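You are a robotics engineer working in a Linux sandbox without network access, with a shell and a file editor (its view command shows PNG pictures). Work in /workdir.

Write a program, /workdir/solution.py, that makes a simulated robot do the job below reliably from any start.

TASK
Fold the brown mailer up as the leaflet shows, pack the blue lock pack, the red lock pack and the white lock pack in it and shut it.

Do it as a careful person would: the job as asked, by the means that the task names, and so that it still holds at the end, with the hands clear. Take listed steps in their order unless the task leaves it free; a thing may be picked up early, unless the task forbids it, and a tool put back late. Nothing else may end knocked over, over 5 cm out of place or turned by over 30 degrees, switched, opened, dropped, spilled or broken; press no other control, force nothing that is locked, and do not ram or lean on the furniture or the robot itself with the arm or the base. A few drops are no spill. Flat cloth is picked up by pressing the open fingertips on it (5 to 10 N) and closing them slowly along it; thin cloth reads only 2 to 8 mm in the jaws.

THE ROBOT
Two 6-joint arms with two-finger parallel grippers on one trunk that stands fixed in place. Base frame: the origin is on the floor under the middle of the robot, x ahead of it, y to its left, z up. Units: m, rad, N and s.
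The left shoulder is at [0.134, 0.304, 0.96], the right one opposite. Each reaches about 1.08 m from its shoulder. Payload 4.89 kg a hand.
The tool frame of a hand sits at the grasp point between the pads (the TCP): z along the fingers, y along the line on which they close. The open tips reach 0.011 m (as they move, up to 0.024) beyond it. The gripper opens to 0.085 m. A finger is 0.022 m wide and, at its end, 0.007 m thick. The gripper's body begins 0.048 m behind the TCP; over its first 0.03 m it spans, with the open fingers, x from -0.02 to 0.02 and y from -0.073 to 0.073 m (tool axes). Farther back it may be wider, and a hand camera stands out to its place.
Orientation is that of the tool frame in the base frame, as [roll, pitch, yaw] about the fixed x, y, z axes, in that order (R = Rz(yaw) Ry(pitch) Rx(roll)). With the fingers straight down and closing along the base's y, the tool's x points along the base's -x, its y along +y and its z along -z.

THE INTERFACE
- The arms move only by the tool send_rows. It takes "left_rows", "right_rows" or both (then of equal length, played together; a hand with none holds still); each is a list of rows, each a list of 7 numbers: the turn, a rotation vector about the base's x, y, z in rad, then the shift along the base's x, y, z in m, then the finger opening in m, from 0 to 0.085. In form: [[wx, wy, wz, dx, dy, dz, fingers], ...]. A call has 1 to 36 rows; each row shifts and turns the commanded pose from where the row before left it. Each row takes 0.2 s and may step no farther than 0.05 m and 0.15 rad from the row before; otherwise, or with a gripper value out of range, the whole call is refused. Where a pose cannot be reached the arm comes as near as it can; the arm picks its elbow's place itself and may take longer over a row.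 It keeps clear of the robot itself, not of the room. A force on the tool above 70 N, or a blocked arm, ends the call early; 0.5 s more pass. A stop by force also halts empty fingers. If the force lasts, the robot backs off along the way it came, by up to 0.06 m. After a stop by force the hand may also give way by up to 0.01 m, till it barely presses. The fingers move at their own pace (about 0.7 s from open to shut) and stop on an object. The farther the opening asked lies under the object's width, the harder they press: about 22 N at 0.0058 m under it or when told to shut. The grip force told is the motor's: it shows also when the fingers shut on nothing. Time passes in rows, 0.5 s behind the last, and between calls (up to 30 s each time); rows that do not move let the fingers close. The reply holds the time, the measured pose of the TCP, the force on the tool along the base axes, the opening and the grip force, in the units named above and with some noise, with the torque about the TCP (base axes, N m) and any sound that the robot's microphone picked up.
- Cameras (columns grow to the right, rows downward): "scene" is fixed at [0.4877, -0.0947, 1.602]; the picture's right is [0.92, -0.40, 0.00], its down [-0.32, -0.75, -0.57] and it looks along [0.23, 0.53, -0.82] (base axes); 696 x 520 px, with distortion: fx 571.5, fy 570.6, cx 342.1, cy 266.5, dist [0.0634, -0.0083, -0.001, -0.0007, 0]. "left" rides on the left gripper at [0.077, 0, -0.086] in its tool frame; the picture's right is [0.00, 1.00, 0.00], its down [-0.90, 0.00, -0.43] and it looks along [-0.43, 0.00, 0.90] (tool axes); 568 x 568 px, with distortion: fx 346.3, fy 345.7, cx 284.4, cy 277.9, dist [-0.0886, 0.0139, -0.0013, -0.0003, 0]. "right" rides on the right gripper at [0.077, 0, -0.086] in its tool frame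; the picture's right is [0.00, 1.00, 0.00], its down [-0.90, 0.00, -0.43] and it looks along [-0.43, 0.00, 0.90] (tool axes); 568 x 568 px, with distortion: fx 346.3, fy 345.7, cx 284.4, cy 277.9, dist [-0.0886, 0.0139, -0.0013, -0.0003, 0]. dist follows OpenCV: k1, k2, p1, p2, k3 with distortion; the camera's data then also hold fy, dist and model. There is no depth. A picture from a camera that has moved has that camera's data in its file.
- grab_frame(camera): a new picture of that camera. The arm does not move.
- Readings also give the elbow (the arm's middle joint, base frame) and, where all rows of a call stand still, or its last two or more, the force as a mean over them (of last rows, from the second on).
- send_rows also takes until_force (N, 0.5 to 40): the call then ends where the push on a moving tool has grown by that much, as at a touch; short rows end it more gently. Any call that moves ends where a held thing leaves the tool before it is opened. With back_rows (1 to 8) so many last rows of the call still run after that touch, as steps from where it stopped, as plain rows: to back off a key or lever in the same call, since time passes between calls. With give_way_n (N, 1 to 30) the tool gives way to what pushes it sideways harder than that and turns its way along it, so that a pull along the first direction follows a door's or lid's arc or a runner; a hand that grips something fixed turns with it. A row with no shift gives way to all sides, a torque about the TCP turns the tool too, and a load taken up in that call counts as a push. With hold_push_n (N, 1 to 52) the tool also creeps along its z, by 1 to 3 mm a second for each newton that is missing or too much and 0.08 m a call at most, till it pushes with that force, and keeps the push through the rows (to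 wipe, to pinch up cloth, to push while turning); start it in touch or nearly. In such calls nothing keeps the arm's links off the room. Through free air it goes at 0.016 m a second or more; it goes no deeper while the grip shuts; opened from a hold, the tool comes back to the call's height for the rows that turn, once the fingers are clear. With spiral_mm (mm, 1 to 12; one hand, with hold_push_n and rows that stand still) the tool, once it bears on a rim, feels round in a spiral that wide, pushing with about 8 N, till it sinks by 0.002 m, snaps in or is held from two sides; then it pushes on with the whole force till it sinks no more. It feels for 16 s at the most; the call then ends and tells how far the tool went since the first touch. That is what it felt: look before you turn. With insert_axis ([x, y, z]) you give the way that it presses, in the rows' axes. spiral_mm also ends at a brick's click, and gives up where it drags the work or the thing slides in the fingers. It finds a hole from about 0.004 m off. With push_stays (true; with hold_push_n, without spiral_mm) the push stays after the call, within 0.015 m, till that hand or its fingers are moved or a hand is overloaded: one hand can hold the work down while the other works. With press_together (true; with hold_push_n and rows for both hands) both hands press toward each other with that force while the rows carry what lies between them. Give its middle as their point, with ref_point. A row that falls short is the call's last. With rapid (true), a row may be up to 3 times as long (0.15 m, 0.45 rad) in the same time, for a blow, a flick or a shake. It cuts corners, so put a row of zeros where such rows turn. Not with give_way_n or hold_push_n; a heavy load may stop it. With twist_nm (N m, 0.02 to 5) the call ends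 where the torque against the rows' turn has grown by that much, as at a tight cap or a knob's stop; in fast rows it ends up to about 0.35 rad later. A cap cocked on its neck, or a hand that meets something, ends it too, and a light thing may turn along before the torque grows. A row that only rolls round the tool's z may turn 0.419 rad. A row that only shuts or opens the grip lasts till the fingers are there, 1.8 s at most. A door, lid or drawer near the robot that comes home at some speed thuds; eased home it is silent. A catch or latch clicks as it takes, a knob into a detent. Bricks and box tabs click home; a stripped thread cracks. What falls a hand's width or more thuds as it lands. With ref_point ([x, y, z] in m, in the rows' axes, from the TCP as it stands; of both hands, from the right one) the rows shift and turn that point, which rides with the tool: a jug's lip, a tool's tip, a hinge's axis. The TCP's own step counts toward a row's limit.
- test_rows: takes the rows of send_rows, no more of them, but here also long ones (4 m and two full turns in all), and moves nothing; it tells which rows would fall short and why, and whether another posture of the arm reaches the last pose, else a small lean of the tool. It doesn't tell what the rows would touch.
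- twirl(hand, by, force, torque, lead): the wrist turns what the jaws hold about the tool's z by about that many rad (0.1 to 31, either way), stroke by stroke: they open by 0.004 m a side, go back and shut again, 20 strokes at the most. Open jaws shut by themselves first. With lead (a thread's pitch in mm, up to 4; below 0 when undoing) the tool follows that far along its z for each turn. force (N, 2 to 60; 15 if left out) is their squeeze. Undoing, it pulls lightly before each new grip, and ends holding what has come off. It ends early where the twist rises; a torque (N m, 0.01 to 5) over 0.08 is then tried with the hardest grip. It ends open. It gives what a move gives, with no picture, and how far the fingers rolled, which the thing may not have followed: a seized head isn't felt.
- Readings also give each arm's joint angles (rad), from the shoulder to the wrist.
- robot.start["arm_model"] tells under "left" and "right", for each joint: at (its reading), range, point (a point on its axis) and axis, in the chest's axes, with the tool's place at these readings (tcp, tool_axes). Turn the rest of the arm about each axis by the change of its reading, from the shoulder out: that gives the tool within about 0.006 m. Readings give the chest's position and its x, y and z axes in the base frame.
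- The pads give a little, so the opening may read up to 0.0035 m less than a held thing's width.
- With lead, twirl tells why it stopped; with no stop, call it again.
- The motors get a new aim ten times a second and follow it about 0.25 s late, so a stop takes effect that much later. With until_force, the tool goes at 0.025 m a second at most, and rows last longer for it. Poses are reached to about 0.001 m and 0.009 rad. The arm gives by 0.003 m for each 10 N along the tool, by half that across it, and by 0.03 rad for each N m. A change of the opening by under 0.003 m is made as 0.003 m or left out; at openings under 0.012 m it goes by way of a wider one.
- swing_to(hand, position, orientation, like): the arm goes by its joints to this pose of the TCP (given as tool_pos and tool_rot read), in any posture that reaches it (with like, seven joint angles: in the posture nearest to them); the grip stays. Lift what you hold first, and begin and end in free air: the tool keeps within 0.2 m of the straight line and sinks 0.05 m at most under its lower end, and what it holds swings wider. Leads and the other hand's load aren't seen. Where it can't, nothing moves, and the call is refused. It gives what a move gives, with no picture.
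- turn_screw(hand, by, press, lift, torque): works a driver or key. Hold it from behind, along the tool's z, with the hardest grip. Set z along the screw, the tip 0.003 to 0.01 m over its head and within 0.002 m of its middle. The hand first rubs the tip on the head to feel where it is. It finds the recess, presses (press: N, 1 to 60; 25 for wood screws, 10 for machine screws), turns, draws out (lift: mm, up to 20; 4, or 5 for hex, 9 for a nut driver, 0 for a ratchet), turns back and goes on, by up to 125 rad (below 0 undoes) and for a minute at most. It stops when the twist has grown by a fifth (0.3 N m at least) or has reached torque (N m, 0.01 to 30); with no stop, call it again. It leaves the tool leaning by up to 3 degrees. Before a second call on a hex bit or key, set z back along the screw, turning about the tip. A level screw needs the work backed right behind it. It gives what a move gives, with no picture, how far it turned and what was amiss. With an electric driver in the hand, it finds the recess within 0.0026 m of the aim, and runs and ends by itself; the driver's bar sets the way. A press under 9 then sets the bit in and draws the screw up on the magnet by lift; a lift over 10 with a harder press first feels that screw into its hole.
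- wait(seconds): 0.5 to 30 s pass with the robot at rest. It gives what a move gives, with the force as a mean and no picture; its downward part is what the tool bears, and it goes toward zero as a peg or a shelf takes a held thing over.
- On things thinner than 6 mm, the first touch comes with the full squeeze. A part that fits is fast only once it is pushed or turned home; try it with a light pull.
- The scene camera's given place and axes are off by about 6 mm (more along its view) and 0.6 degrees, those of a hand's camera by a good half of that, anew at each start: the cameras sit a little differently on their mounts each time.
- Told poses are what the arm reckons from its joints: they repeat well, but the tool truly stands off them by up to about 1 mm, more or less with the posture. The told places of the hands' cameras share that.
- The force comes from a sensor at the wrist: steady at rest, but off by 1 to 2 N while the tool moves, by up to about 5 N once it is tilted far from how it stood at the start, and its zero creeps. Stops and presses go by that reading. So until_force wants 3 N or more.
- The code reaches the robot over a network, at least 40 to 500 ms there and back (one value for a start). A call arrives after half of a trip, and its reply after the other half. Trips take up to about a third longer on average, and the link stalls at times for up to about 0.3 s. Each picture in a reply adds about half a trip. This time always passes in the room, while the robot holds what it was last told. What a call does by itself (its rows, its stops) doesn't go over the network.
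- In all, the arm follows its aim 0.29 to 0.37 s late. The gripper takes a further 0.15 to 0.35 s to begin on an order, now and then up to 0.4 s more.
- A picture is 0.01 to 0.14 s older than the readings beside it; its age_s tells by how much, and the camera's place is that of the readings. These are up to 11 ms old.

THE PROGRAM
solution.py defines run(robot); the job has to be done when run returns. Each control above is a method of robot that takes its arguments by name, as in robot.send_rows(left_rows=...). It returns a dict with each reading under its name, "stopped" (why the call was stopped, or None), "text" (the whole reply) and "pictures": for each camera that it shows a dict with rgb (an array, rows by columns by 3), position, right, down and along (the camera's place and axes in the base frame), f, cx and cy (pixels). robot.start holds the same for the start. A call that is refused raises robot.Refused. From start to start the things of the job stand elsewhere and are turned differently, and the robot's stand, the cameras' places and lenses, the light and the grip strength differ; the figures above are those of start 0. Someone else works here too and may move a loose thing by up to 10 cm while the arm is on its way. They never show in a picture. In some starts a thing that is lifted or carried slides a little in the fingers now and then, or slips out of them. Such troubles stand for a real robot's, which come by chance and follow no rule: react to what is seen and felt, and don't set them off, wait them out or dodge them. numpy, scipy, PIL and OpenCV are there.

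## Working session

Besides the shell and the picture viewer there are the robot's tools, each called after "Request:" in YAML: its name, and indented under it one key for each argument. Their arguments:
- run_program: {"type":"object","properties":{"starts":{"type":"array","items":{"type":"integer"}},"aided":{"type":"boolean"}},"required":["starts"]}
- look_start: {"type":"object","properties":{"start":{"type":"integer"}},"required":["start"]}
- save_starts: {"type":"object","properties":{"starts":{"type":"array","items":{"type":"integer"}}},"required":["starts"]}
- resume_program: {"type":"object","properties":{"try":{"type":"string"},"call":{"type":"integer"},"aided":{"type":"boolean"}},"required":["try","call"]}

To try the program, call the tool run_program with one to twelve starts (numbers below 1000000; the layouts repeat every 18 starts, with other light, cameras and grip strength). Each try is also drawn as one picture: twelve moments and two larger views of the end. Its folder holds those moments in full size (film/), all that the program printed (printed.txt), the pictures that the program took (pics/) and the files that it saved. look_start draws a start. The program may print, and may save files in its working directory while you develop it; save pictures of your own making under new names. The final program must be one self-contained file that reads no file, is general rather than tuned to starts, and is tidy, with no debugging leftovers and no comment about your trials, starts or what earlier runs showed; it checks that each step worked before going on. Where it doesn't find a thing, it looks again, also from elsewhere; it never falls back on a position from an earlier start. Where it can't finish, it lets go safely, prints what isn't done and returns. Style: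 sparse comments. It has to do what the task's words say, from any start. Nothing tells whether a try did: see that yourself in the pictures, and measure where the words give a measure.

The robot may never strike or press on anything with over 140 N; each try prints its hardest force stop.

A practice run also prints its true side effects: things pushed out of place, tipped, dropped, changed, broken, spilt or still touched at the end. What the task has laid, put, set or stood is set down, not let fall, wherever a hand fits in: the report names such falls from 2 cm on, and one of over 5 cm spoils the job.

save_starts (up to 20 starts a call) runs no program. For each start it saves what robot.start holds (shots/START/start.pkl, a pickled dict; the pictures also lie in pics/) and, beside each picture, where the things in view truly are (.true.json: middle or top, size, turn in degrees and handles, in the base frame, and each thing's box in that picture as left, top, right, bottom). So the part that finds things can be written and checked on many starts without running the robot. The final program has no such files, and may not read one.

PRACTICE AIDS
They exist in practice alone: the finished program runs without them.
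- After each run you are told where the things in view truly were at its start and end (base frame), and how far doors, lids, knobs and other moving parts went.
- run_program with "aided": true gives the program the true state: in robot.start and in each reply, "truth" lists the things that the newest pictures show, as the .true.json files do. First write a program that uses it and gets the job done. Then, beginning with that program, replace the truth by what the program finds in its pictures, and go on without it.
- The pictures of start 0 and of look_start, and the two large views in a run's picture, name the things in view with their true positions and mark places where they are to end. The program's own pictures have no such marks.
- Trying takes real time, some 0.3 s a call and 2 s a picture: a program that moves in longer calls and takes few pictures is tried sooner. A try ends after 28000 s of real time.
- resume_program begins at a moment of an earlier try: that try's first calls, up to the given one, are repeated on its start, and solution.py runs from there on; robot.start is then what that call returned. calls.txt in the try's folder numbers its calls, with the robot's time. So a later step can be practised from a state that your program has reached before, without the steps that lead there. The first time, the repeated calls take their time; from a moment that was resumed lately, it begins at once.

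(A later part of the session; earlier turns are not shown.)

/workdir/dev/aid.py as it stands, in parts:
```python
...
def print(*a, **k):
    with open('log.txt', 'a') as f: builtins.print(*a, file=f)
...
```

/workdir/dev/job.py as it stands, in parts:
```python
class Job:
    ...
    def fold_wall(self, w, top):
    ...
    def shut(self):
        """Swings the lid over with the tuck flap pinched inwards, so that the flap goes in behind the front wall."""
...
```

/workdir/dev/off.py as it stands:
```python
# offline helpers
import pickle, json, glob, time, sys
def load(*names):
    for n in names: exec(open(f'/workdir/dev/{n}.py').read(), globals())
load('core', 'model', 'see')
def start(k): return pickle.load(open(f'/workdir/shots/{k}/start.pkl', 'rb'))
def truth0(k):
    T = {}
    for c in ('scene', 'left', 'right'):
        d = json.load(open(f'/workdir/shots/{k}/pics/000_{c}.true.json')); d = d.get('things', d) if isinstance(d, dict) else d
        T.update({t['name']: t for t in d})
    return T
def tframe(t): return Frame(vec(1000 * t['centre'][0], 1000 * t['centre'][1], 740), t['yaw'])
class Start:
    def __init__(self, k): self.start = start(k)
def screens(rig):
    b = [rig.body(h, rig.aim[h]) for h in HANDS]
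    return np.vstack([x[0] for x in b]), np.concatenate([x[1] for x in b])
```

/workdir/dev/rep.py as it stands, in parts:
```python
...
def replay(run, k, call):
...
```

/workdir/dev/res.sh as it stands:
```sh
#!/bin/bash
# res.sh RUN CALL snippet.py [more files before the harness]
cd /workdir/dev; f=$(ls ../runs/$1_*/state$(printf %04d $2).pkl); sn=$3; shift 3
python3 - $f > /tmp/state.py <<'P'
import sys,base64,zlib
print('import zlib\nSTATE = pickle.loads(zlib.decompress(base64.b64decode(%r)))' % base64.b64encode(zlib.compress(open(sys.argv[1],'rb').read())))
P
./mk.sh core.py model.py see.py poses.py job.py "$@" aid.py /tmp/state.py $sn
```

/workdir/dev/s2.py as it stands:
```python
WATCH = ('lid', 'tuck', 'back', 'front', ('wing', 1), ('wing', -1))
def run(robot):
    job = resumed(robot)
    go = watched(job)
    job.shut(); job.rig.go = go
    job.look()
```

```bash
cd /workdir/runs; ls 038_start43 038_start43/film 038_start43/pics | head -100 | tr '\n' ' '; sed -n 440,482p 038_start43/calls.txt | cut -c1-220; for k in 50 38 39 47 52; do echo "=== $k"; cut -c1-200 038_start$k/log.txt; done
```

```text
038_start43: calls.txt film film.png log.txt pics printed.txt rec001.pkl rec002.pkl rec003.pkl rec004.pkl rec005.pkl rec006.pkl rec007.pkl rec008.pkl rec009.pkl rec010.pkl rec011.pkl rec012.pkl rec013.pkl rec014.pkl rec015.pkl rec016.pkl rec017.pkl rec018.pkl rec019.pkl rec020.pkl rec021.pkl rec022.pkl rec023.pkl rec024.pkl rec025.pkl rec026.pkl rec027.pkl rec028.pkl rec029.pkl rec030.pkl rec031.pkl rec032.pkl rec033.pkl rec034.pkl rec035.pkl rec036.pkl rec037.pkl rec038.pkl rec039.pkl rec040.pkl rec041.pkl rec042.pkl rec043.pkl rec044.pkl rec045.pkl rec046.pkl rec047.pkl rec048.pkl rec049.pkl rec050.pkl rec051.pkl rec052.pkl solution.py state0043.pkl state0060.pkl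 state0091.pkl state0120.pkl state0131.pkl state0159.pkl state0187.pkl state0216.pkl state0231.pkl state0263.pkl state0279.pkl state0293.pkl state0320.pkl state0345.pkl state0372.pkl state0395.pkl state0418.pkl state0441.pkl state0480.pkl state0494.pkl state0529.pkl state0565.pkl state0601.pkl  038_start43/film: 00_0s.png 01_74s.png 02_130s.png 03_254s.png 04_375s.png 05_590s.png 06_664s.png 07_847s.png 08_933s.png 09_1157s.png 10_1252s.png 11_1340s.png  038_start43/pics: 000_left.json 440 984.2 s send_rows
441 984.2 s grab_frame
442 987.8 s send_rows
443 993.9 s send_rows
444 996.0 s send_rows
445 997.5 s send_rows
446 999.5 s send_rows
447 1001.9 s send_rows
448 1001.9 s grab_frame
449 1002.0 s grab_frame
450 1007.0 s send_rows
451 1009.9 s send_rows
452 1012.7 s send_rows
453 1014.0 s send_rows
454 1015.3 s send_rows
455 1017.7 s send_rows
456 1021.4 s send_rows
457 1022.7 s send_rows
458 1024.1 s send_rows
459 1025.1 s send_rows
460 1027.9 s send_rows
461 1029.8 s send_rows
462 1032.8 s send_rows
463 1035.8 s send_rows
464 1037.5 s send_rows
465 1042.1 s wait
466 1043.2 s send_rows
467 1044.9 s send_rows
468 1046.0 s send_rows
469 1046.9 s send_rows
470 1051.2 s send_rows
471 1052.5 s send_rows
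472 1053.6 s send_rows
473 1055.9 s send_rows
474 1059.4 s send_rows
475 1059.5 s grab_frame
476 1059.8 s grab_frame
477 1059.8 s grab_frame
478 1066.0 s send_rows
479 1068.7 s send_rows
480 1068.8 s grab_frame
481 1073.2 s send_rows
482 1076.6 s send_rows
=== 50
edge 576.9 -134.95 [-413, -393, -323, -443, -393] 15 -1 1
   [36] row 6 (right hand): touch; the commanded pose now 
put -0.5 33.9
[43 t=103 r5] move_aside red: B[  0. 126.] 10 off(0,0,0) tilt=0 
[61 t=145 r7] drag: B[ 2. 64.] 69 off(11,25,-8) tilt=0 
[78 t=181 r9] drag: B[18. 38.] 92 off(3,2,2) tilt=0 
[107 t=261 r11] fold_wall 1 158: B[19. 39.] 92 off(1,-1,0) tilt=0 ba=93 li=-25 Lbe=-41 Rbe=-41
[135 t=336 r13] fold_wall -1 158: B[19. 39.] 91 off(0,0,-1) tilt=0 fr=91 ba=84 Lfe=-35
[146 t=365 r14] carry: B[89. 12.] -0 off(-1,1,-0) tilt=0 Rfe=-35
[174 t=437 r16] fold_ears -1 162: B[89. 12.] -0 off(0,0,0) tilt=0 fr=84 Lfe=92 Lbe=93
[186 t=470 r17] carry: B[-30.  11.] -0 off(-0,0,-0) tilt=0 
[214 t=540 r19] fold_ears 1 162: B[-30.  11.] -0 off(0,0,0) tilt=0 Rfe=94 Rbe=94
[243 t=619 r21] roll_side 1: B[-30.  12.] -0 off(1,1,0) tilt=0 Rfe=89 Rbe=89 Ro=90 Rt=74 Ri=105
   [248]  heard: click
[258 t=648 r23] lock_side 1 24: B[-29.  12.] -0 off(1,1,0) tilt=0 Rt=94 Ri=85
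[270 t=680 r24] carry: B[89. 10.] -0 off(-1,-1,-0) tilt=0 fr=89
[302 t=759 r26] roll_side -1: B[89. 11.] -0 off(-1,1,0) tilt=0 ba=89 Lfe=89 Lbe=89 Lo=90 Lt=77 Li=102
   [307]  heard: click
[320 t=798 r28] lock_side -1 24: B[89. 11.] -0 off(0,0,0) tilt=0 Lt=95 Li=84
[334 t=834 r29] carry: B[20. 73.] 15 off(-0,-1,-0) tilt=0 
[361 t=899 r31] fold_wing -1 163: B[20. 73.] 15 off(0,0,0) tilt=0 li=-26 Lw=96
[387 t=965 r33] fold_tuck 115: B[19. 75.] 16 off(-0,2,1) tilt=0 li=-20 tu=52
[414 t=1034 r35] fold_wing 1 163: B[21. 73.] 14 off(1,-2,-2) tilt=0 li=-26 Rw=96
put 14.9 65.9
   [424]  heard: thud
   pack moved blue [-3.  2.  0.] 428
   held [ 0.1 -2.1 -3.1] 0 lean 22
   held [-0.6 -2.2 -3.4] 0 lean 22
   [437] row 9 (right hand): touch; the commanded pose now 
put -2.9 33.9
   no truth for the mailer
[448 t=1107 r40] pack blue: B[21. 73.] 14 off(0,0,0) tilt=? 
   held [ 0.1 -1.6 -2.1] 0 lean 12
   held [-0.3 -1.6 -1.7] 0 lean 12
put -4.3 33.9
   no truth for the mailer
[471 t=1154 r44] pack red: B[21. 73.] 14 off(0,0,0) tilt=? 
   pack blue [-9.  1.  8.] -1 0
   pack red [-12.  -2.   8.] -1 0
   held [ 0.2 -1.2 -2.7] 0 lean 12
   held [-0.  -1.  -2.2] 0 lean 12
   [483] row 9 (right hand): touch; the commanded pose now 
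put 0.4 33.9
   no truth for the mailer
[494 t=1201 r48] pack white: B[21. 73.] 14 off(0,0,0) tilt=? 
   pack white [-1. -2.  8.] -180 0
shut the lid: the left hand found nothing to press on
   no truth for the mailer
[512 t=1244 r49] shut: B[21. 73.] 14 off(0,0,0) tilt=? 
shut the lid: the left hand found nothing to press on
   no truth for the mailer
[530 t=1286 r50] shut: B[21. 73.] 14 off(0,0,0) tilt=? 
shut the lid: the left hand found nothing to press on
   no truth for the mailer
[548 t=1329 r51] shut: B[21. 73.] 14 off(0,0,0) tilt=? 
shut the lid: the left hand found nothing to press on
   no truth for the mailer
[566 t=1372 r52] shut: B[21. 73.] 14 off(0,0,0) tilt=? 
=== 38
edge 572.1 -89.69 [-319, -319, -319, -319, -319] 0 -1 -1
   [36] row 6 (left hand): touch; the commanded pose now l
put -0.5 34.0
[43 t=107 r5] move_aside white: B[  0. 148.] 1 off(0,0,0) tilt=0 
[60 t=147 r7] drag: B[-13.  84.] 56 off(18,31,-14) tilt=0 
[78 t=187 r9] drag: B[-6. 42.] 89 off(7,6,-1) tilt=0 
[95 t=223 r11] drag: B[-1. 37.] 91 off(2,1,1) tilt=0 
[126 t=314 r13] fold_wall 1 158: B[-0. 37.] 91 off(-0,-1,0) tilt=0 ba=90 li=-21 Lbe=-34 Rbe=-34
   MAILER MOVED [  72. -157.    0.] 135
   [136] row 5 (right hand): touch; the commanded pose now 
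raise the front wall: the right hand was stopped: stopped in row 5 (right hand): the force on the tool changed by as much as was asked; the commanded pose now lies on the row's line, as far along as t
[148 t=370 r15] fold_wall -1 158: B[154. 111.] 97 off(72,-155,6) tilt=31 ba=45 Lbe=-11 Rbe=-5
   MAILER MOVED [ 0. -7.  0.] 155
[164 t=402 r17] drag: B[36. 35.] 97 off(0,-36,7) tilt=0 ba=56 Lbe=-16
   pack white [ 2. 18. 11.] -3 0
[181 t=439 r19] drag: B[10. 35.] 91 off(-0,-10,1) tilt=0 
[210 t=518 r21] fold_wall -1 160: B[10. 36.] 91 off(1,-0,0) tilt=0 fr=94 Lfe=-38 Rbe=-10
[221 t=548 r22] carry: B[-1. 11.] -0 off(-1,-0,-0) tilt=1 Lbe=-12 Rfe=-38 Rbe=-13
[249 t=619 r24] fold_ears -1 162: B[-2. 12.] -0 off(-1,1,0) tilt=0 fr=88 Lfe=92 Lbe=100
[277 t=694 r26] fold_ears 1 162: B[-2. 13.] -0 off(0,1,0) tilt=0 Rfe=95 Rbe=96
   [302]  heard: thud, thud
[306 t=762 r28] roll_side 1: B[-349. -133.] -133 off(-347,-148,-133) tilt=51 
   [308]  right hand out of reach, approached as far as the arm can: row 19 (row 19: joint 3 at its end (1 is at the shoulder); short by 0.014 m and 0.07 rad)
lock the right side: the right hand was stopped on its way: out of reach
   [309]  right hand out of reach, approached as far as the arm can: row 3 (row 3: joint 3 at its end (1 is at the shoulder); short by 0.009 m and 0.0 rad)
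   [310]  right hand out of reach, approached as far as the arm can: row 2 (row 2: joint 3 at its end (1 is at the shoulder); short by 0.018 m and 0.0 rad)
   [311]  right hand out of reach, approached as far as the arm can: row 14 (row 14: the arm would meet the other arm; short by 0.007 m and 0.14 rad)
   [312]  left hand out of reach, approached as far as the arm can: row 1 (row 1: the arm would meet the other arm; short by 0.01 m and 0.122 rad)
=== 39
edge 573.9 -90.01 [-381, -381, -351, -351, -361] 0 -1 -1
   [36] row 6 (left hand): touch; the commanded pose now l
put 0.2 34.0
[43 t=92 r5] move_aside blue: B[ -0. 111.] -16 off(0,0,0) tilt=0 
[60 t=127 r7] drag: B[ 3. 68.] 45 off(9,19,-10) tilt=0 
[77 t=161 r9] drag: B[-6. 44.] 89 off(9,6,-1) tilt=0 
[94 t=192 r11] drag: B[-2. 36.] 89 off(1,2,-1) tilt=0 
[125 t=275 r13] fold_wall 1 158: B[-2. 37.] 90 off(1,0,1) tilt=0 ba=89 li=-20 Lbe=-34 Rbe=-34
[154 t=348 r15] fold_wall -1 158: B[-3. 37.] 89 off(0,1,-1) tilt=0 fr=94 ba=80 Lfe=-38
[165 t=375 r16] carry: B[31. 11.] 0 off(1,0,0) tilt=0 Lbe=-30 Rfe=-38
[193 t=437 r18] fold_ears -1 162: B[30. 11.] 0 off(-1,0,0) tilt=0 fr=86 Lfe=92 Lbe=92
[221 t=504 r20] fold_ears 1 162: B[30. 12.] 0 off(0,1,0) tilt=0 Rfe=94 Rbe=93
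[250 t=565 r22] roll_side 1: B[31. 12.] 0 off(1,-0,0) tilt=0 Rfe=89 Rbe=89 Ro=90 Rt=70 Ri=108
[265 t=588 r24] lock_side 1 24: B[31. 12.] 0 off(0,0,0) tilt=0 
[280 t=610 r26] lock_side 1 32: B[31. 12.] 0 off(0,0,0) tilt=0 
[295 t=633 r28] lock_side 1 40: B[31. 12.] 0 off(0,0,0) tilt=0 Ri=106
[310 t=656 r30] lock_side 1 48: B[31. 13.] 0 off(0,1,0) tilt=0 
=== 47
edge 576.7 -135.47 [-362, -362, -262, -442, -362] 15 -1 1
   [36] row 6 (right hand): touch; the commanded pose now 
put 0.2 34.0
[43 t=103 r5] move_aside blue: B[  0. 121.] 40 off(0,0,0) tilt=0 
   [53] row 6 (right hand): touch; the commanded pose now 
put -0.5 34.0
[60 t=140 r7] move_aside red: B[  0. 121.] 40 off(0,0,0) tilt=0 
[78 t=178 r9] drag: B[-7. 44.] 90 off(9,7,0) tilt=0 
[96 t=213 r11] drag: B[-3. 36.] 89 off(1,3,-1) tilt=0 
[126 t=291 r13] fold_wall 1 158: B[-1. 37.] 90 off(1,-2,1) tilt=0 ba=93 li=-24 Lbe=-40 Rbe=-40
[156 t=368 r15] fold_wall -1 158: B[-2. 36.] 89 off(-1,1,-1) tilt=0 fr=90 ba=83 Lfe=-31
[167 t=396 r16] carry: B[100.  12.] -1 off(0,1,-1) tilt=0 Rfe=-31
[195 t=466 r18] fold_ears -1 162: B[100.  12.] -1 off(0,0,0) tilt=0 fr=83 Lfe=92 Lbe=94
[207 t=500 r19] carry: B[-80.  12.] -1 off(-0,1,-1) tilt=0 
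[235 t=568 r21] fold_ears 1 162: B[-81.  12.] -1 off(-1,-1,0) tilt=0 fr=82 Rfe=94 Rbe=94
[265 t=645 r23] roll_side 1: B[-82.  12.] -1 off(-1,1,0) tilt=0 Rfe=89 Rbe=89 Ro=90 Rt=76 Ri=102
   [270]  heard: click
[280 t=674 r25] lock_side 1 24: B[-82.  12.] -1 off(0,0,0) tilt=0 Rt=94 Ri=85
[292 t=706 r26] carry: B[100.  10.] -1 off(0,-1,-1) tilt=0 
[324 t=783 r28] roll_side -1: B[101.   9.] -1 off(1,-1,0) tilt=0 ba=89 Lbe=89 Lo=90 Lt=76 Li=103
   [329]  heard: click
[342 t=820 r30] lock_side -1 24: B[100.  10.] -1 off(-1,1,0) tilt=0 Lfe=89 Lt=95 Li=84
[356 t=855 r31] carry: B[-0. 74.] 14 off(-0,0,-1) tilt=0 
[382 t=916 r33] fold_wing -1 163: B[-0. 72.] 16 off(-0,-1,2) tilt=0 Lw=98
[408 t=980 r35] fold_tuck 115: B[-1. 73.] 16 off(-0,1,0) tilt=0 li=-22 tu=55
[436 t=1049 r37] fold_wing 1 163: B[-1. 73.] 17 off(0,0,1) tilt=0 li=-26 Rw=93
   held [-0.3 -2.4 -3.2] 0 lean 22
   held [-0.5 -2.7 -2.7] 0 lean 22
   [448] row 9 (right hand): touch; the commanded pose now 
put -0.5 34.0
[459 t=1093 r41] pack blue: B[-1. 73.] 17 off(0,0,0) tilt=0 
   held [-0.  -2.  -3.1] 0 lean 12
   held [ 0.2 -2.1 -3.8] 1 lean 12
   [471] row 9 (right hand): touch; the commanded pose now 
put -0.3 34.0
[482 t=1140 r45] pack red: B[-1. 73.] 17 off(0,0,0) tilt=0 
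   pack blue [-13.   1.  11.] 174 0
   pack red [-13.  -0.  11.] 0 0
   held [-0.1 -2.1 -2.1] 0 lean 12
   held [-0.5 -2.5 -2.5] 0 lean 12
   [494] row 9 (right hand): touch; the commanded pose now 
put -1.4 34.0
[505 t=1184 r49] pack white: B[-1. 73.] 17 off(0,0,0) tilt=0 
   pack red [-6.  0. 11.] -2 0
[545 t=1277 r51] shut: B[-1. 76.] 16 off(1,3,-1) tilt=0 fr=89 ba=91 li=92 tu=88 Lw=95
   pack blue [ 0. -2. 11.] 0 0
   pack red [ 1.  2. 11.] -1 0
=== 52
edge 572.9 -90.17 [354, 354, 344, 344, 354] 0 1 1
   [36] row 6 (right hand): touch; the commanded pose now 
put -1.0 34.0
[43 t=104 r5] move_aside white: B[ -1. 144.] 30 off(0,0,0) tilt=0 
[61 t=145 r7] drag: B[-8. 84.] -32 off(-9,21,9) tilt=0 
[79 t=185 r9] drag: B[ 7. 42.] -91 off(-7,7,-1) tilt=0 
[96 t=221 r11] drag: B[ 4. 36.] -90 off(-1,4,0) tilt=0 
[127 t=311 r13] fold_wall 1 158: B[ 4. 37.] -90 off(-1,0,0) tilt=0 ba=90 li=-20 Lbe=-32 Rbe=-32
[156 t=392 r15] fold_wall -1 158: B[ 4. 39.] -90 off(-2,-0,0) tilt=0 fr=92 ba=81 Rfe=-30
[167 t=421 r16] carry: B[-9. 11.] 0 off(1,0,0) tilt=0 Lfe=-30
[195 t=497 r18] fold_ears -1 162: B[-9. 11.] 0 off(0,0,0) tilt=0 fr=85 Lfe=92 Lbe=93
[224 t=569 r20] fold_ears 1 162: B[-9. 11.] 0 off(0,0,0) tilt=0 Rfe=93 Rbe=93
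[254 t=650 r22] roll_side 1: B[-9. 12.] 0 off(0,1,0) tilt=0 Rfe=89 Rbe=89 Ro=90 Rt=71 Ri=107
   [259]  heard: click
[268 t=679 r24] lock_side 1 24: B[-9. 12.] 0 off(0,0,0) tilt=0 Rt=95 Ri=84
[300 t=756 r26] roll_side -1: B[-9. 13.] 0 off(0,1,0) tilt=0 ba=89 Lbe=89 Lo=90 Lt=77 Li=102
   [305]  heard: click
[318 t=795 r28] lock_side -1 24: B[-9. 13.] 0 off(0,0,0) tilt=0 Lfe=89 Lt=94 Li=85
[332 t=831 r29] carry: B[-0. 62.] 0 off(-0,0,0) tilt=0 
[359 t=898 r31] fold_wing -1 163: B[-0. 62.] 0 off(0,0,0) tilt=0 Lw=94
[386 t=966 r33] fold_tuck 115: B[-0. 63.] 0 off(0,1,0) tilt=0 tu=56
[414 t=1037 r35] fold_wing 1 163: B[ 1. 61.] -2 off(1,-2,-2) tilt=0 li=-23 Rw=98
   held [-0.6 -1.4 -2.8] 0 lean 12
   held [-0.2 -1.  -3.3] 0 lean 12
   [426] row 9 (right hand): touch; the commanded pose now 
put -0.8 34.0
[437 t=1085 r39] pack blue: B[ 1. 61.] -2 off(0,0,0) tilt=0 
   held [-0.7 -0.4 -2.7] 0 lean 12
   held [-0.4 -0.9 -2.6] 0 lean 12
   [449] row 9 (right hand): touch; the commanded pose now 
put -0.5 34.0
[460 t=1134 r43] pack red: B[ 1. 61.] -2 off(0,0,0) tilt=0 
   pack blue [-13.   1.  11.] 174 0
   pack red [-13.  -0.  11.] -180 0
   held [-0.3 -0.6 -3.2] 0 lean 12
   held [-0.2 -1.1 -3.1] 0 lean 12
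   [472] row 9 (right hand): touch; the commanded pose now 
put 2.6 34.0
[483 t=1182 r47] pack white: B[ 1. 61.] -2 off(0,0,0) tilt=0 
[520 t=1275 r49] shut: B[ 3. 64.] -2 off(2,3,0) tilt=0 fr=89 ba=91 li=92 tu=88
   pack blue [-1. -2. 11.] 0 0
   pack red [-1. -3. 11.] 0 0
```

```bash
cd /workdir/runs; ls 038_start43/pics | grep png | tail -32 | tr '\n' ' '; cat ../dev/mont.py; cat ../dev/rep.py; sed -n 124,150p 038_start38/calls.txt; ls 038_start38/pics | grep png | sed -n 28,50p | tr '\n' ' '
```

```text
480_left.png 481_right.png 482_scene.png 485_left.png 492_left.png 493_right.png 520_left.png 521_right.png 522_scene.png 525_left.png 534_left.png 535_right.png 536_scene.png 539_left.png 546_left.png 547_right.png 570_left.png 571_right.png 572_scene.png 575_left.png 582_left.png 583_right.png 607_left.png 608_right.png 609_scene.png 612_left.png 619_left.png 620_right.png 644_left.png 645_right.png 646_scene.png 649_left.png import sys,cv2,numpy as np
out,cols,w=sys.argv[1],int(sys.argv[2]),int(sys.argv[3]); ims=[]
for f in sys.argv[4:]:
    im=cv2.imread(f)
    if 'left' in f.split('/')[-1] or 'right' in f.split('/')[-1]: pass
    im=cv2.resize(im,(w,int(im.shape[0]*w/im.shape[1])),interpolation=cv2.INTER_AREA); cv2.putText(im,f.split('/')[-1][:-4],(4,16),0,.5,(0,0,255),1); ims.append(im)
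h=max(i.shape[0] for i in ims); ims=[np.vstack([i,np.zeros((h-i.shape[0],w,3),np.uint8)]) for i in ims]
ims+=[np.zeros_like(ims[0])]*(-len(ims)%cols)
cv2.imwrite(out,np.vstack([np.hstack(ims[i:i+cols]) for i in range(0,len(ims),cols)]))
# replays job steps kinematically from a saved state, printing each travel's clearance
exec(open('/workdir/dev/dry.py').read().split("if __name__")[0]); load('aid')
def replay(run, k, call):
    r = Fake(k); job = r.job = Dry(r); d = pickle.load(open(f'/workdir/runs/{run}_start{k}/state{call:04d}.pkl', 'rb'))
    Logged.restore(job, d)
    for h in HANDS:
        a = job.rig.aim[h]; r.s[h + '_tool_pos'] = a.tcp / 1000; r.s[h + '_tool_rot'] = Rotation.from_matrix(a.R).as_euler('xyz'); r.s[h + '_finger_gap'] = a.gap / 1000
    rig = job.rig; move = rig.move; rig.last = r.s
    def m(h, *poses, **o):
        if o.get('swing') == 8.5:
            def cl(p):
                c, rr = rig.body(h, p); return (cdist(c, rig.keep_off) - rr[:, None]).min()
            print(h, 'travel', len(poses), 'need', round(rig.clearance(h, rig.aim[h])), round(rig.clearance(h, poses[-1])), 'ease', round(rig.ease(h, *poses), 2))
            for p in poses: print('    ', np.round(job.M.local(p.tip)), np.round(tool_angles(job.M.R.T @ p.R)), round(cl(p)), round(rig.clearance(h, p)), round(rig.ease(h, p), 2))
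        return move(h, *poses, **o)
    rig.move = m
    return job
124 308.2 s send_rows
125 314.1 s send_rows
126 314.4 s grab_frame
127 317.8 s send_rows
128 323.8 s send_rows
129 328.2 s send_rows
130 331.9 s send_rows
131 333.6 s send_rows
132 336.0 s send_rows
133 338.0 s send_rows
134 338.3 s grab_frame
135 338.8 s grab_frame
136 341.6 s send_rows
137 343.2 s send_rows
138 345.1 s send_rows
139 346.7 s send_rows
140 348.7 s send_rows
141 354.3 s send_rows
142 357.2 s send_rows
143 357.6 s grab_frame
144 358.1 s grab_frame
145 358.6 s grab_frame
146 364.9 s send_rows
147 369.9 s send_rows
148 370.2 s grab_frame
149 374.0 s send_rows
150 377.7 s send_rows
101_right.png 102_scene.png 110_left.png 111_right.png 119_left.png 120_right.png 122_scene.png 132_left.png 133_right.png 152_left.png 153_right.png 154_scene.png 157_left.png 167_left.png 168_right.png 177_left.png 178_right.png 179_scene.png 182_left.png 189_left.png 190_right.png 198_left.png 199_right.png 
```

```bash
cd /workdir/runs; python3 ../dev/mont.py /tmp/a.png 3 520 038_start43/pics/{482_scene,485_left,492_left,520_left,521_right,525_left}.png; python3 ../dev/mont.py /tmp/b.png 3 520 038_start38/pics/{154_scene,157_left,167_left,168_right,179_scene,182_left}.png; cat ../dev/dry.py
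```

```text
exec(open('/workdir/dev/off.py').read()); load('poses', 'job')
class Fake:
    def __init__(self, k): self.start = start(k); self.s = dict(self.start); self.s['text'] = ''; self.t = 0; self.k = k
    def wait(self, seconds): self.t += seconds; return self.s
    def send_rows(self, left_rows=None, right_rows=None, **o):
        h, rows = ('left', left_rows) if left_rows else ('right', right_rows)
        R = Rotation.from_euler('xyz', self.s[h + '_tool_rot']); p = np.array(self.s[h + '_tool_pos'], float)
        for r in rows:
            assert norm(r[:3]) <= .15 and norm(r[3:6]) <= .05 and 0 <= r[6] <= .085, (STEP[0], r)
            R = Rotation.from_rotvec(r[:3]) * R; p = p + r[3:6]; self.t += max(.2, norm(r[3:6]) / .025 * ('until_force' in o))
            pose = Pose(1000 * p + R.as_matrix()[:, 2] * tip_length(1000 * r[6]), R.as_matrix(), 1000 * r[6]); rig = self.job.rig
            c, rr = rig.body(h, pose); c2, r2 = rig.body(OTHER[h], rig.aim[OTHER[h]])
            e, d = rig.ease(h, pose), (cdist(c, c2) - rr[:, None] - r2).min()
            L = LOG.setdefault(STEP[0], [9, 999, '', 999, 999])
            if self.job.B: q = self.job.B.local(c); L[3] = min(L[3], (375 + .35 * q[:, 2] - q[:, 1] - rr).min()); far = np.arange(len(c)) > 7; L[4] = min(L[4], (q[:, 2] - rr)[far & (q[:, 1] + rr > 0)].min(initial=999))
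            if e < L[0]: j = rig.joints(h, pose); L[0], L[2] = e, h[0] + str((self.job.B.local(pose.tip).round().tolist(), np.round(tool_angles(self.job.B.R.T @ pose.R)).tolist()) if j is None else j[0].round(1).tolist())
            L[1] = min(L[1], d)
        g = rows[-1][6]; self.t += .7
        if STEP[0].endswith('carry') and g == 0: g = .003
        self.s = {**self.s, h + '_tool_pos': p, h + '_tool_rot': R.as_euler('xyz'), h + '_finger_gap': g + (.006 if g in (.028, .06) else 0), 'stopped': None}
        return self.s
STEP, LOG = [''], {}
class Dry(Job):
    def snap(self, camera): return None
    def first_sight(self): return tframe(self.T['brown mailer'])
    def calibrate(self, v): pass
    def follow(self, v): self.expect({})
    def find_packs(self, v): self.packs = {c: Pack(tframe(self.T[c + ' lock pack']).o, self.T[c + ' lock pack']['yaw']) for c in COLOURS}
    def check_pack(self, c, v): pass
    def confirm(self): pass
    def slide_in_fingers(self, c, h): return 0
    def press(self, h, pose, force):
        self.rig.travel(h, pose.moved(75 * UP)); self.rig.go(h, pose); self.rig.clicks += 1
def tag(name):
    f = getattr(Job, name)
    def g(self, *a):
        old = STEP[0]; STEP[0] = name + ''.join(str(x)[:2] for x in a[:1] if isinstance(x, (int, str))) if name not in ('look', 'carry', 'drag') else name
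        try: return f(self, *a)
        finally: STEP[0] = old
    setattr(Dry, name, g)
for n in 'survey look drag carry fold_wall fold_ears roll_side lock_side fold_wing fold_tuck shut pack move_aside'.split(): tag(n)
_Chart = Chart
def dry(k):
    global bench_edge, Chart, print
    r = Fake(k); job = r.job = Dry(r); job.T = truth0(k); LOG.clear()
    a = -135 if k in (1, 11, 13, 14) else -90
    V = [View(r.start['pictures'][c], c, np.zeros(6), screens(job.rig)) for c in ('scene', 'left', 'right')]
    def bench_edge(v, near, robot):
        E = Frame(570 * heading(a + 90) + 740 * UP, a); return E.sub(E.local(near)[0], 0)
    Chart = lambda v, *x: _Chart(V, *x)
    class E0:
        eye = vec(1000, 0, 0)
    job.snap = lambda *x: E0
    import builtins; print = lambda *a, **k: None if a[0] == 'put' else builtins.print(*a)
    try: job.survey(); job.work()
    except Trouble as t: builtins.print('TROUBLE', t)
    print = builtins.print
    print(k, f't={r.t:.0f} ', [round(F.o @ job.B.R[:, 0]) for F in (job.B, job.S, job.F[-1], job.F[1], job.G)], round(wrap(job.G.yaw-job.B.yaw)), job.lid_side, job.near, [n for n in LOG if 'aside' in n], ' '.join(f'{n}:{v[0]:.2f}{v[2] if v[0] < .05 else ""}/{v[1]:.0f}' + (f'/back{v[3]:.0f}' if v[3] < 30 else '') + (f'/low{v[4]:.0f}' if v[4] < (40 if 'wing' in n or 'tuck' in n else 5) else '') for n, v in LOG.items() if v[0] < .1 or v[1] < 5 or v[3] < 30 or v[4] < (40 if 'wing' in n or 'tuck' in n else 5)))
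    return job
if __name__ == '__main__':
    for k in map(int, sys.argv[1:]): dry(k)
```

View /tmp/a.png

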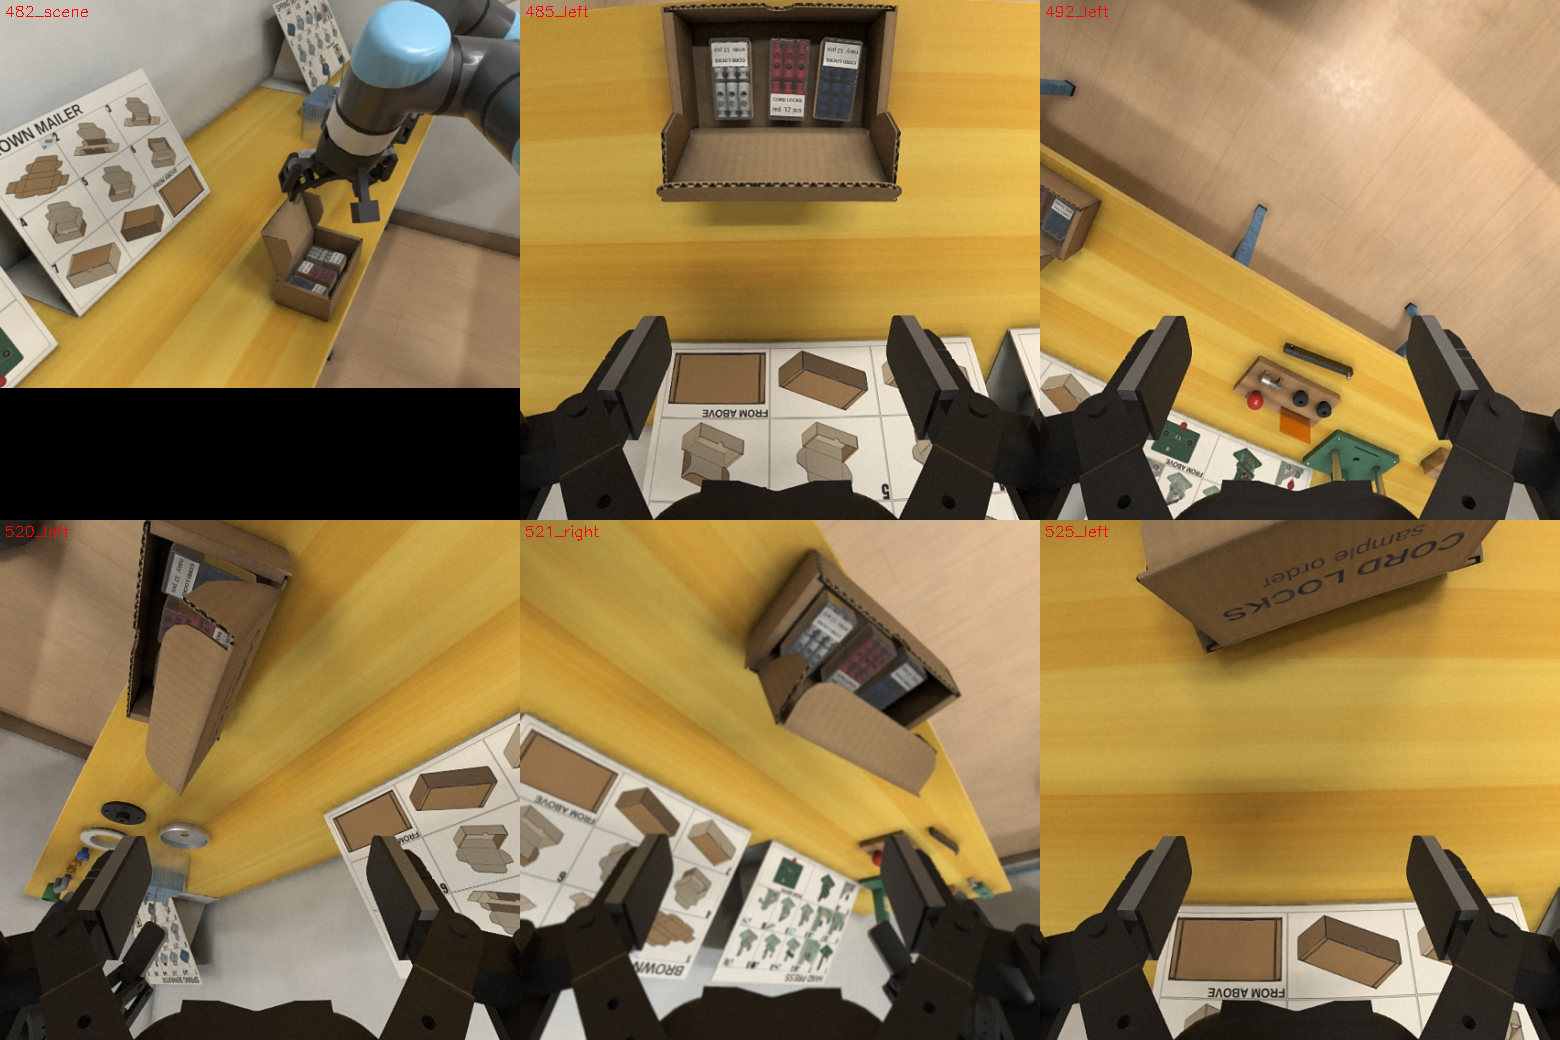

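View /tmp/b.png

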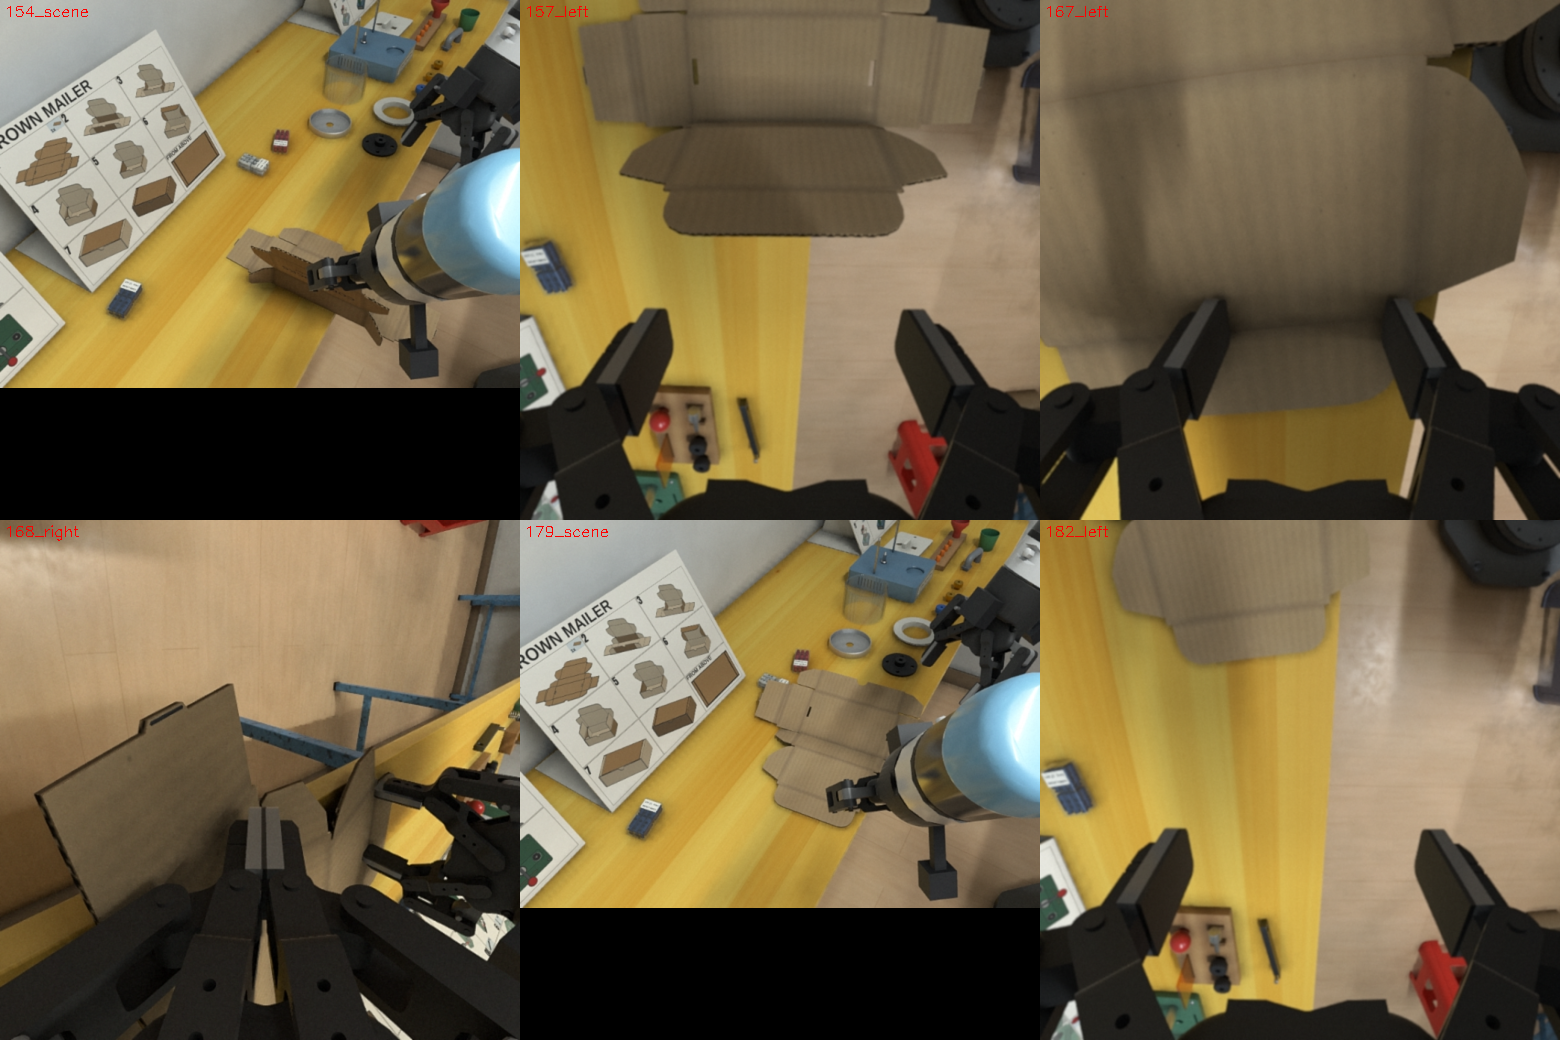

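```bash
cd /workdir/dev; cat off.py; cat > /tmp/t.py <<'E'
exec(open('/workdir/dev/rep.py').read())
job = replay('038', 38 % 18, 126) if 0 else None
E
sed -i 's/r = Fake(k); job/r = Fake(k % 18); job/' rep.py
cat > /tmp/t.py <<'E'
exec(open('/workdir/dev/rep.py').read())
job = replay('038', 38, 126)
try: job.fold_wall(-1, 158)
except Trouble as t: builtins.print(t)
E
python3 /tmp/t.py; cat log.txt | head -80; rm -f log.txt
```

```text
# offline helpers
import pickle, json, glob, time, sys
def load(*names):
    for n in names: exec(open(f'/workdir/dev/{n}.py').read(), globals())
load('core', 'model', 'see')
def start(k): return pickle.load(open(f'/workdir/shots/{k}/start.pkl', 'rb'))
def truth0(k):
    T = {}
    for c in ('scene', 'left', 'right'):
        d = json.load(open(f'/workdir/shots/{k}/pics/000_{c}.true.json')); d = d.get('things', d) if isinstance(d, dict) else d
        T.update({t['name']: t for t in d})
    return T
def tframe(t): return Frame(vec(1000 * t['centre'][0], 1000 * t['centre'][1], 740), t['yaw'])
class Start:
    def __init__(self, k): self.start = start(k)
def screens(rig):
    b = [rig.body(h, rig.aim[h]) for h in HANDS]
    return np.vstack([x[0] for x in b]), np.concatenate([x[1] for x in b])
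left travel 9 need 69 298 ease 0.87
     [-23. 128. 253.] [-96. -92.   1.] 85 85 0.96
     [-47. 155. 265.] [-103.  -92.    1.] 104 104 0.92
     [-70. 181. 277.] [-109.  -92.    1.] 126 126 0.9
     [-94. 208. 289.] [-115.  -92.    1.] 148 148 0.88
     [-117.  234.  301.] [-121.  -92.    0.] 173 173 0.87
     [-141.  261.  314.] [-127.  -92.    0.] 202 202 0.87
     [-164.  288.  326.] [-134.  -92.    0.] 232 232 0.87
     [-188.  314.  338.] [-140.  -92.    0.] 264 264 0.89
     [-211.  341.  350.] [-146. -180.    0.] 298 298 0.91
right travel 23 need 550 53 ease 0.59
     [-227. -943.  336.] [145. -92.   2.] 819 546 0.89
     [-219. -907.  322.] [147. -91.   4.] 786 545 0.84
     [-212. -870.  308.] [148. -91.   6.] 753 548 0.8
     [-204. -834.  293.] [150. -90.   8.] 721 553 0.77
     [-197. -798.  279.] [152. -90.  10.] 689 561 0.73
     [-190. -762.  265.] [153. -90.  12.] 658 572 0.7
     [-182. -726.  251.] [155. -90.  13.] 627 583 0.67
     [-175. -689.  237.] [156. -90.  15.] 597 596 0.64
     [-167. -653.  222.] [158. -90.  17.] 567 567 0.62
     [-160. -617.  208.] [159. -90.  19.] 536 536 0.6
     [-153. -581.  194.] [161. -90.  21.] 507 507 0.59
     [-145. -544.  180.] [163. -90.  23.] 479 479 0.59
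     [-138. -508.  166.] [164. -90.  25.] 442 442 0.59
     [-130. -472.  151.] [166. -90.  27.] 403 403 0.6
     [-123. -436.  137.] [167. -90.  29.] 364 364 0.62
     [-116. -400.  123.] [169. -90.  31.] 324 324 0.64
     [-108. -363.  109.] [171. -90.  33.] 285 285 0.68
     [-101. -327.   95.] [172. -90.  35.] 246 246 0.72
     [ -93. -291.   80.] [174. -90.  37.] 207 207 0.77
     [ -86. -255.   66.] [175. -90.  39.] 169 169 0.83
     [ -79. -218.   52.] [177. -90.  41.] 130 130 0.82
     [ -71. -182.   38.] [178. -90.  43.] 92 92 0.8
     [ -64. -146.   24.] [-180.  -90.   45.] 53 53 0.79
left travel 15 need 298 4 ease 0.79
     [-211.  341.  350.] [-146. -180.    0.] 298 298 0.91
     [-192.  313.  331.] [-141.   90.    1.] 271 271 0.89
     [-173.  286.  312.] [-137.   90.    2.] 233 233 0.85
     [-154.  258.  293.] [-132.   90.    2.] 197 197 0.83
     [-135.  231.  273.] [-127.   90.    3.] 161 161 0.81
     [-116.  203.  254.] [-123.   90.    4.] 125 125 0.79
     [-97. 176. 235.] [-118.   90.    5.] 91 91 0.79
     [-77. 148. 216.] [-113.   90.    5.] 59 59 0.79
     [-58. 121. 197.] [-109.   90.    6.] 30 30 0.8
     [-39.  93. 178.] [-104.   90.    7.] 7 7 0.81
     [-20.  66. 158.] [-99.  90.   7.] 6 6 0.84
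     [ -1.  38. 139.] [-95.  90.   8.] 27 27 0.87
     [ 18.  11. 120.] [-90.  90.   9.] 42 42 0.9
     [18. 11. 99.] [-90.  90.   9.] 22 22 0.88
     [18. 11. 78.] [-90.  90.   9.] 4 4 0.87
```

```bash
cd /workdir/dev; cat > /tmp/t.py <<'E'
exec(open('/workdir/dev/rep.py').read())
job = replay('038', 43, 441)
try: job.shut()
except Trouble as t: builtins.print(t)
E
python3 /tmp/t.py; awk '/travel/||$(NF-1)<45' log.txt | head -60; rm -f log.txt; grep -n "" ../runs/038_start43/printed.txt | head; sed -n 1,3p ../runs/038_start43/calls.txt
```

```text
left travel 12 need 79 387 ease 0.9
right travel 25 need 550 13 ease 0.6
     [ 93.  -0. 122.] [-0. -0. 12.] 13 13 0.6
left travel 19 need 387 19 ease 0.74
     [-25.  74. 195.] [180.  90.  28.] 43 43 0.79
     [-25.  74. 166.] [180.  90.  28.] 19 19 0.84
left travel 16 need 36 387 ease 0.77
1:FAILED could not shut the lid shut 601
1 2.1 s send_rows
2 6.7 s send_rows
3 6.7 s grab_frame
```

```bash
cd /workdir/dev; sed -i 's#runs/$1_\*/#runs/$1*/#' res.sh; ./res.sh 038_start43 441 s2.py; echo ok
```

```text
ok
```

Request:
resume_program:
  try: "038_start43"
  call: 441
  aided: true

```text
start 43: the program crashed; ended at 1038 s after 49 calls; force stops 0; side effects: sample mailer lid is still touched; sample mailer flap is still touched; picture: runs/039_start43/film.png
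truly, at the start (base frame, m): brown mailer middle [0.708, 0.392, 0.741], turned -118.0 degrees; blue lock pack middle [0.904, 0.606, 0.751], turned -155.0 degrees; brown mailer inside top [0.711, 0.39, 0.743], turned -118.0 degrees; red lock pack middle [0.809, 0.154, 0.751], turned 105.0 degrees; white lock pack middle [0.793, 0.064, 0.751], turned -61.0 degrees; brown mailer front wall middle [0.647, 0.426, 0.741], turned to 0.0 degrees (shut 90.0, open 0.0); black rotor middle [0.667, -0.035, 0.749], turned -78.0 degrees; brown mailer right front ear middle [0.598, 0.333, 0.741], turned to -0.0 degrees (shut 90.0, open 0.0); brown mailer left front ear middle [0.698, 0.517, 0.741], turned to -0.0 degrees (shut 90.0, open 0.0); white baffle ring middle [0.677, -0.17, 0.746], turned -90.0 degrees; brown mailer right outer wall middle [0.654, 0.294, 0.741], turned to -0.0 degrees (shut 90.0, open 0.0); round metal liner middle [0.797, -0.045, 0.748], turned -90.0 degrees; brown mailer left outer wall middle [0.761, 0.491, 0.741], turned to -0.0 degrees (shut 90.0, open 0.0); brown mailer right wall top middle [0.642, 0.27, 0.741], turned to 0.0 degrees (shut 90.0, open 0.0); brown mailer left wall top middle [0.774, 0.514, 0.741], turned to 0.0 degrees (shut 90.0, open 0.0); brown mailer right inner wall middle [0.629, 0.247, 0.741], turned to 0.0 degrees (shut 90.0, open 0.0)
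truly, at the end (base frame, m): brown mailer middle [0.607, 0.357, 0.743], turned -91.0 degrees; blue lock pack middle [0.614, 0.409, 0.757], turned -96.0 degrees; brown mailer inside top [0.611, 0.357, 0.745], turned -91.0 degrees; red lock pack middle [0.614, 0.364, 0.756], turned 87.0 degrees; white lock pack middle [0.613, 0.313, 0.755], turned -90.0 degrees; brown mailer tuck flap middle [0.623, 0.354, 0.856], turned to 154.2 degrees (shut 90.0, open 0.0); brown mailer lid middle [0.639, 0.354, 0.833], turned to 16.9 degrees (shut 90.0, open 0.0); brown mailer right lid wing middle [0.622, 0.28, 0.827], turned to 97.5 degrees (shut 90.0, open 0.0); brown mailer right wall top middle [0.605, 0.271, 0.788], turned to 93.8 degrees (shut 90.0, open 0.0); brown mailer right outer wall middle [0.605, 0.268, 0.765], turned to 89.4 degrees (shut 90.0, open 0.0); brown mailer right inner wall middle [0.605, 0.275, 0.766], turned to 85.3 degrees (shut 90.0, open 0.0); brown mailer left lid wing middle [0.624, 0.431, 0.831], turned to 94.3 degrees (shut 90.0, open 0.0); brown mailer right front ear middle [0.578, 0.272, 0.764], turned to 89.4 degrees (shut 90.0, open 0.0); brown mailer left wall top middle [0.608, 0.441, 0.792], turned to 94.5 degrees (shut 90.0, open 0.0); brown mailer back wall middle [0.653, 0.356, 0.767], turned to 90.5 degrees (shut 90.0, open 0.0); brown mailer left inner wall middle [0.608, 0.438, 0.769], turned to 84.6 degrees (shut 90.0, open 0.0)
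truly, parts that move: brown mailer front wall turns from 90 (shut) to 0 (open) degrees: 0 at the start, 0 to 157 on the way, 89.5 at the end; brown mailer right front ear turns from 90 (shut) to 0 (open) degrees: -0 at the start, -66.3 to 159.1 on the way, 89.4 at the end; brown mailer left front ear turns from 90 (shut) to 0 (open) degrees: -0 at the start, -66.3 to 158.6 on the way, 89.3 at the end; brown mailer right outer wall turns from 90 (shut) to 0 (open) degrees: -0 at the start, -0 to 92.1 on the way, 89.4 at the end; brown mailer left outer wall turns from 90 (shut) to 0 (open) degrees: -0 at the start, -0.1 to 90.7 on the way, 89.4 at the end; brown mailer right wall top turns from 90 (shut) to 0 (open) degrees: 0 at the start, 0 to 94 on the way, 93.8 at the end; brown mailer left wall top turns from 90 (shut) to 0 (open) degrees: 0 at the start, 0 to 99.4 on the way, 94.5 at the end; brown mailer right inner wall turns from 90 (shut) to 0 (open) degrees: 0 at the start, 0 to 109.6 on the way, 85.3 at the end
Traceback (most recent call last):
  File "solution.py", line 1283, in run
    job.shut(); job.rig.go = go
    ~~~~~~~~^^
  File "solution.py", line 1213, in g
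    try: return f(self, *a)
                ~^^^^^^^^^^
  File "solution.py", line 981, in shut
    raise Trouble('the tuck flap does not go in')
<run_path>.Trouble: the tuck flap does not go in
```

```bash
cd /workdir/runs/039_start43; cut -c1-200 log.txt; ls pics | grep png | tr '\n' ' '
```

```text
  r1 fr=90 ba=89 li=-21 tu=50 Lw=94 Rw=98 M [0. 0.] 0 F [-0.5  0.9  0.9] err [-0.1  0.4  0.4] gap 50.4
  r1 fr=90 ba=89 li=-21 tu=50 Lw=94 Rw=98 M [0. 0.] 0 F [ 1.1 -0.4 13.9] err [-0.9  1.2  7.1] gap 51.7
  r1 fr=90 ba=89 li=-21 tu=50 Lw=94 Rw=98 M [0. 0.] 0 F [ 1.2 -1.4 23.7] err [-1.1  1.4 12.8] gap 51.9
  l1 fr=90 ba=89 li=-21 tu=50 Lw=94 Rw=98 M [0. 0.] 0 F [-0.7  1.2  0.2] err [-0.5 -0.2 -0. ] gap 72.4
  l10 fr=90 ba=92 tu=47 Lw=94 Rw=98 M [-1. -2.] 1 F [-2.9  7.  -0.9] err [-1.4  1.5 -0.2] gap 73.3
  l10 fr=90 ba=92 li=32 tu=48 Lw=94 Rw=98 M [-2. -9.] 5 F [-1.   2.8  4.3] err [0.5 0.6 1.5] gap 72.8
  l6 fr=90 ba=92 li=17 tu=78 Lw=94 Rw=98 M [-3. -9.] 6 F [-5.1  8.1 11.9] err [-1.3  5.6  6.2] gap 60.5
  l10 fr=90 ba=92 li=17 tu=96 Lw=94 Rw=98 M [ -3. -10.] 6 F [-3.  10.   9.9] err [-1.2  4.9  5.3] gap 53.2
  l10 ba=92 li=16 tu=110 Lw=94 Rw=98 M [ -3. -11.] 7 F [-4.1 10.3  8.1] err [-2.1  5.3  5.2] gap 46.9
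  l4 fr=90 ba=92 li=25 tu=115 Lw=94 Rw=98 M [ -3. -12.] 7 F [-2.4  8.1 14.7] err [-1.2  3.8  7.7] gap 44.0
   [480] row 4 (left hand): touch; the commanded pose now l
  l1 fr=90 ba=92 li=22 tu=147 Lw=94 Rw=98 M [ -2. -23.] 7 F [-2.9  1.7  3.5] err [-1.  -2.7 -0.7] gap 27.9
  l4 fr=90 ba=92 li=34 tu=156 Lw=94 Rw=98 M [ -2. -23.] 8 F [1.1 0.9 7.2] err [ 0.3 -2.7 -0. ] gap 23.1
   [487] row 6 (left hand): touch; the commanded pose now l
  l1 ba=90 li=17 tu=154 Lw=94 Rw=98 M [ -4. -30.] 0 F [ 0.3 -0.1 -0.8] err [-0.5  0.8 -1.8] gap 22.0
494_left.png 498_right.png 499_scene.png 502_right.png 503_scene.png 505_right.png 506_scene.png 507_left.png 508_right.png 511_left.png 512_scene.png 514_left.png 515_scene.png 519_left.png 520_scene.png 522_left.png 523_scene.png 525_left.png 526_scene.png 528_left.png 529_scene.png 531_left.png 532_scene.png 535_left.png 536_scene.png 538_left.png 539_scene.png 542_left.png 543_scene.png 
```

```bash
cd /workdir/runs/039_start43; python3 ../../dev/mont.py /tmp/a.png 3 520 pics/{508_right,512_scene,515_scene,520_scene,523_scene,526_scene,514_left,519_left,522_left}.png
```

```text
(no output)
```

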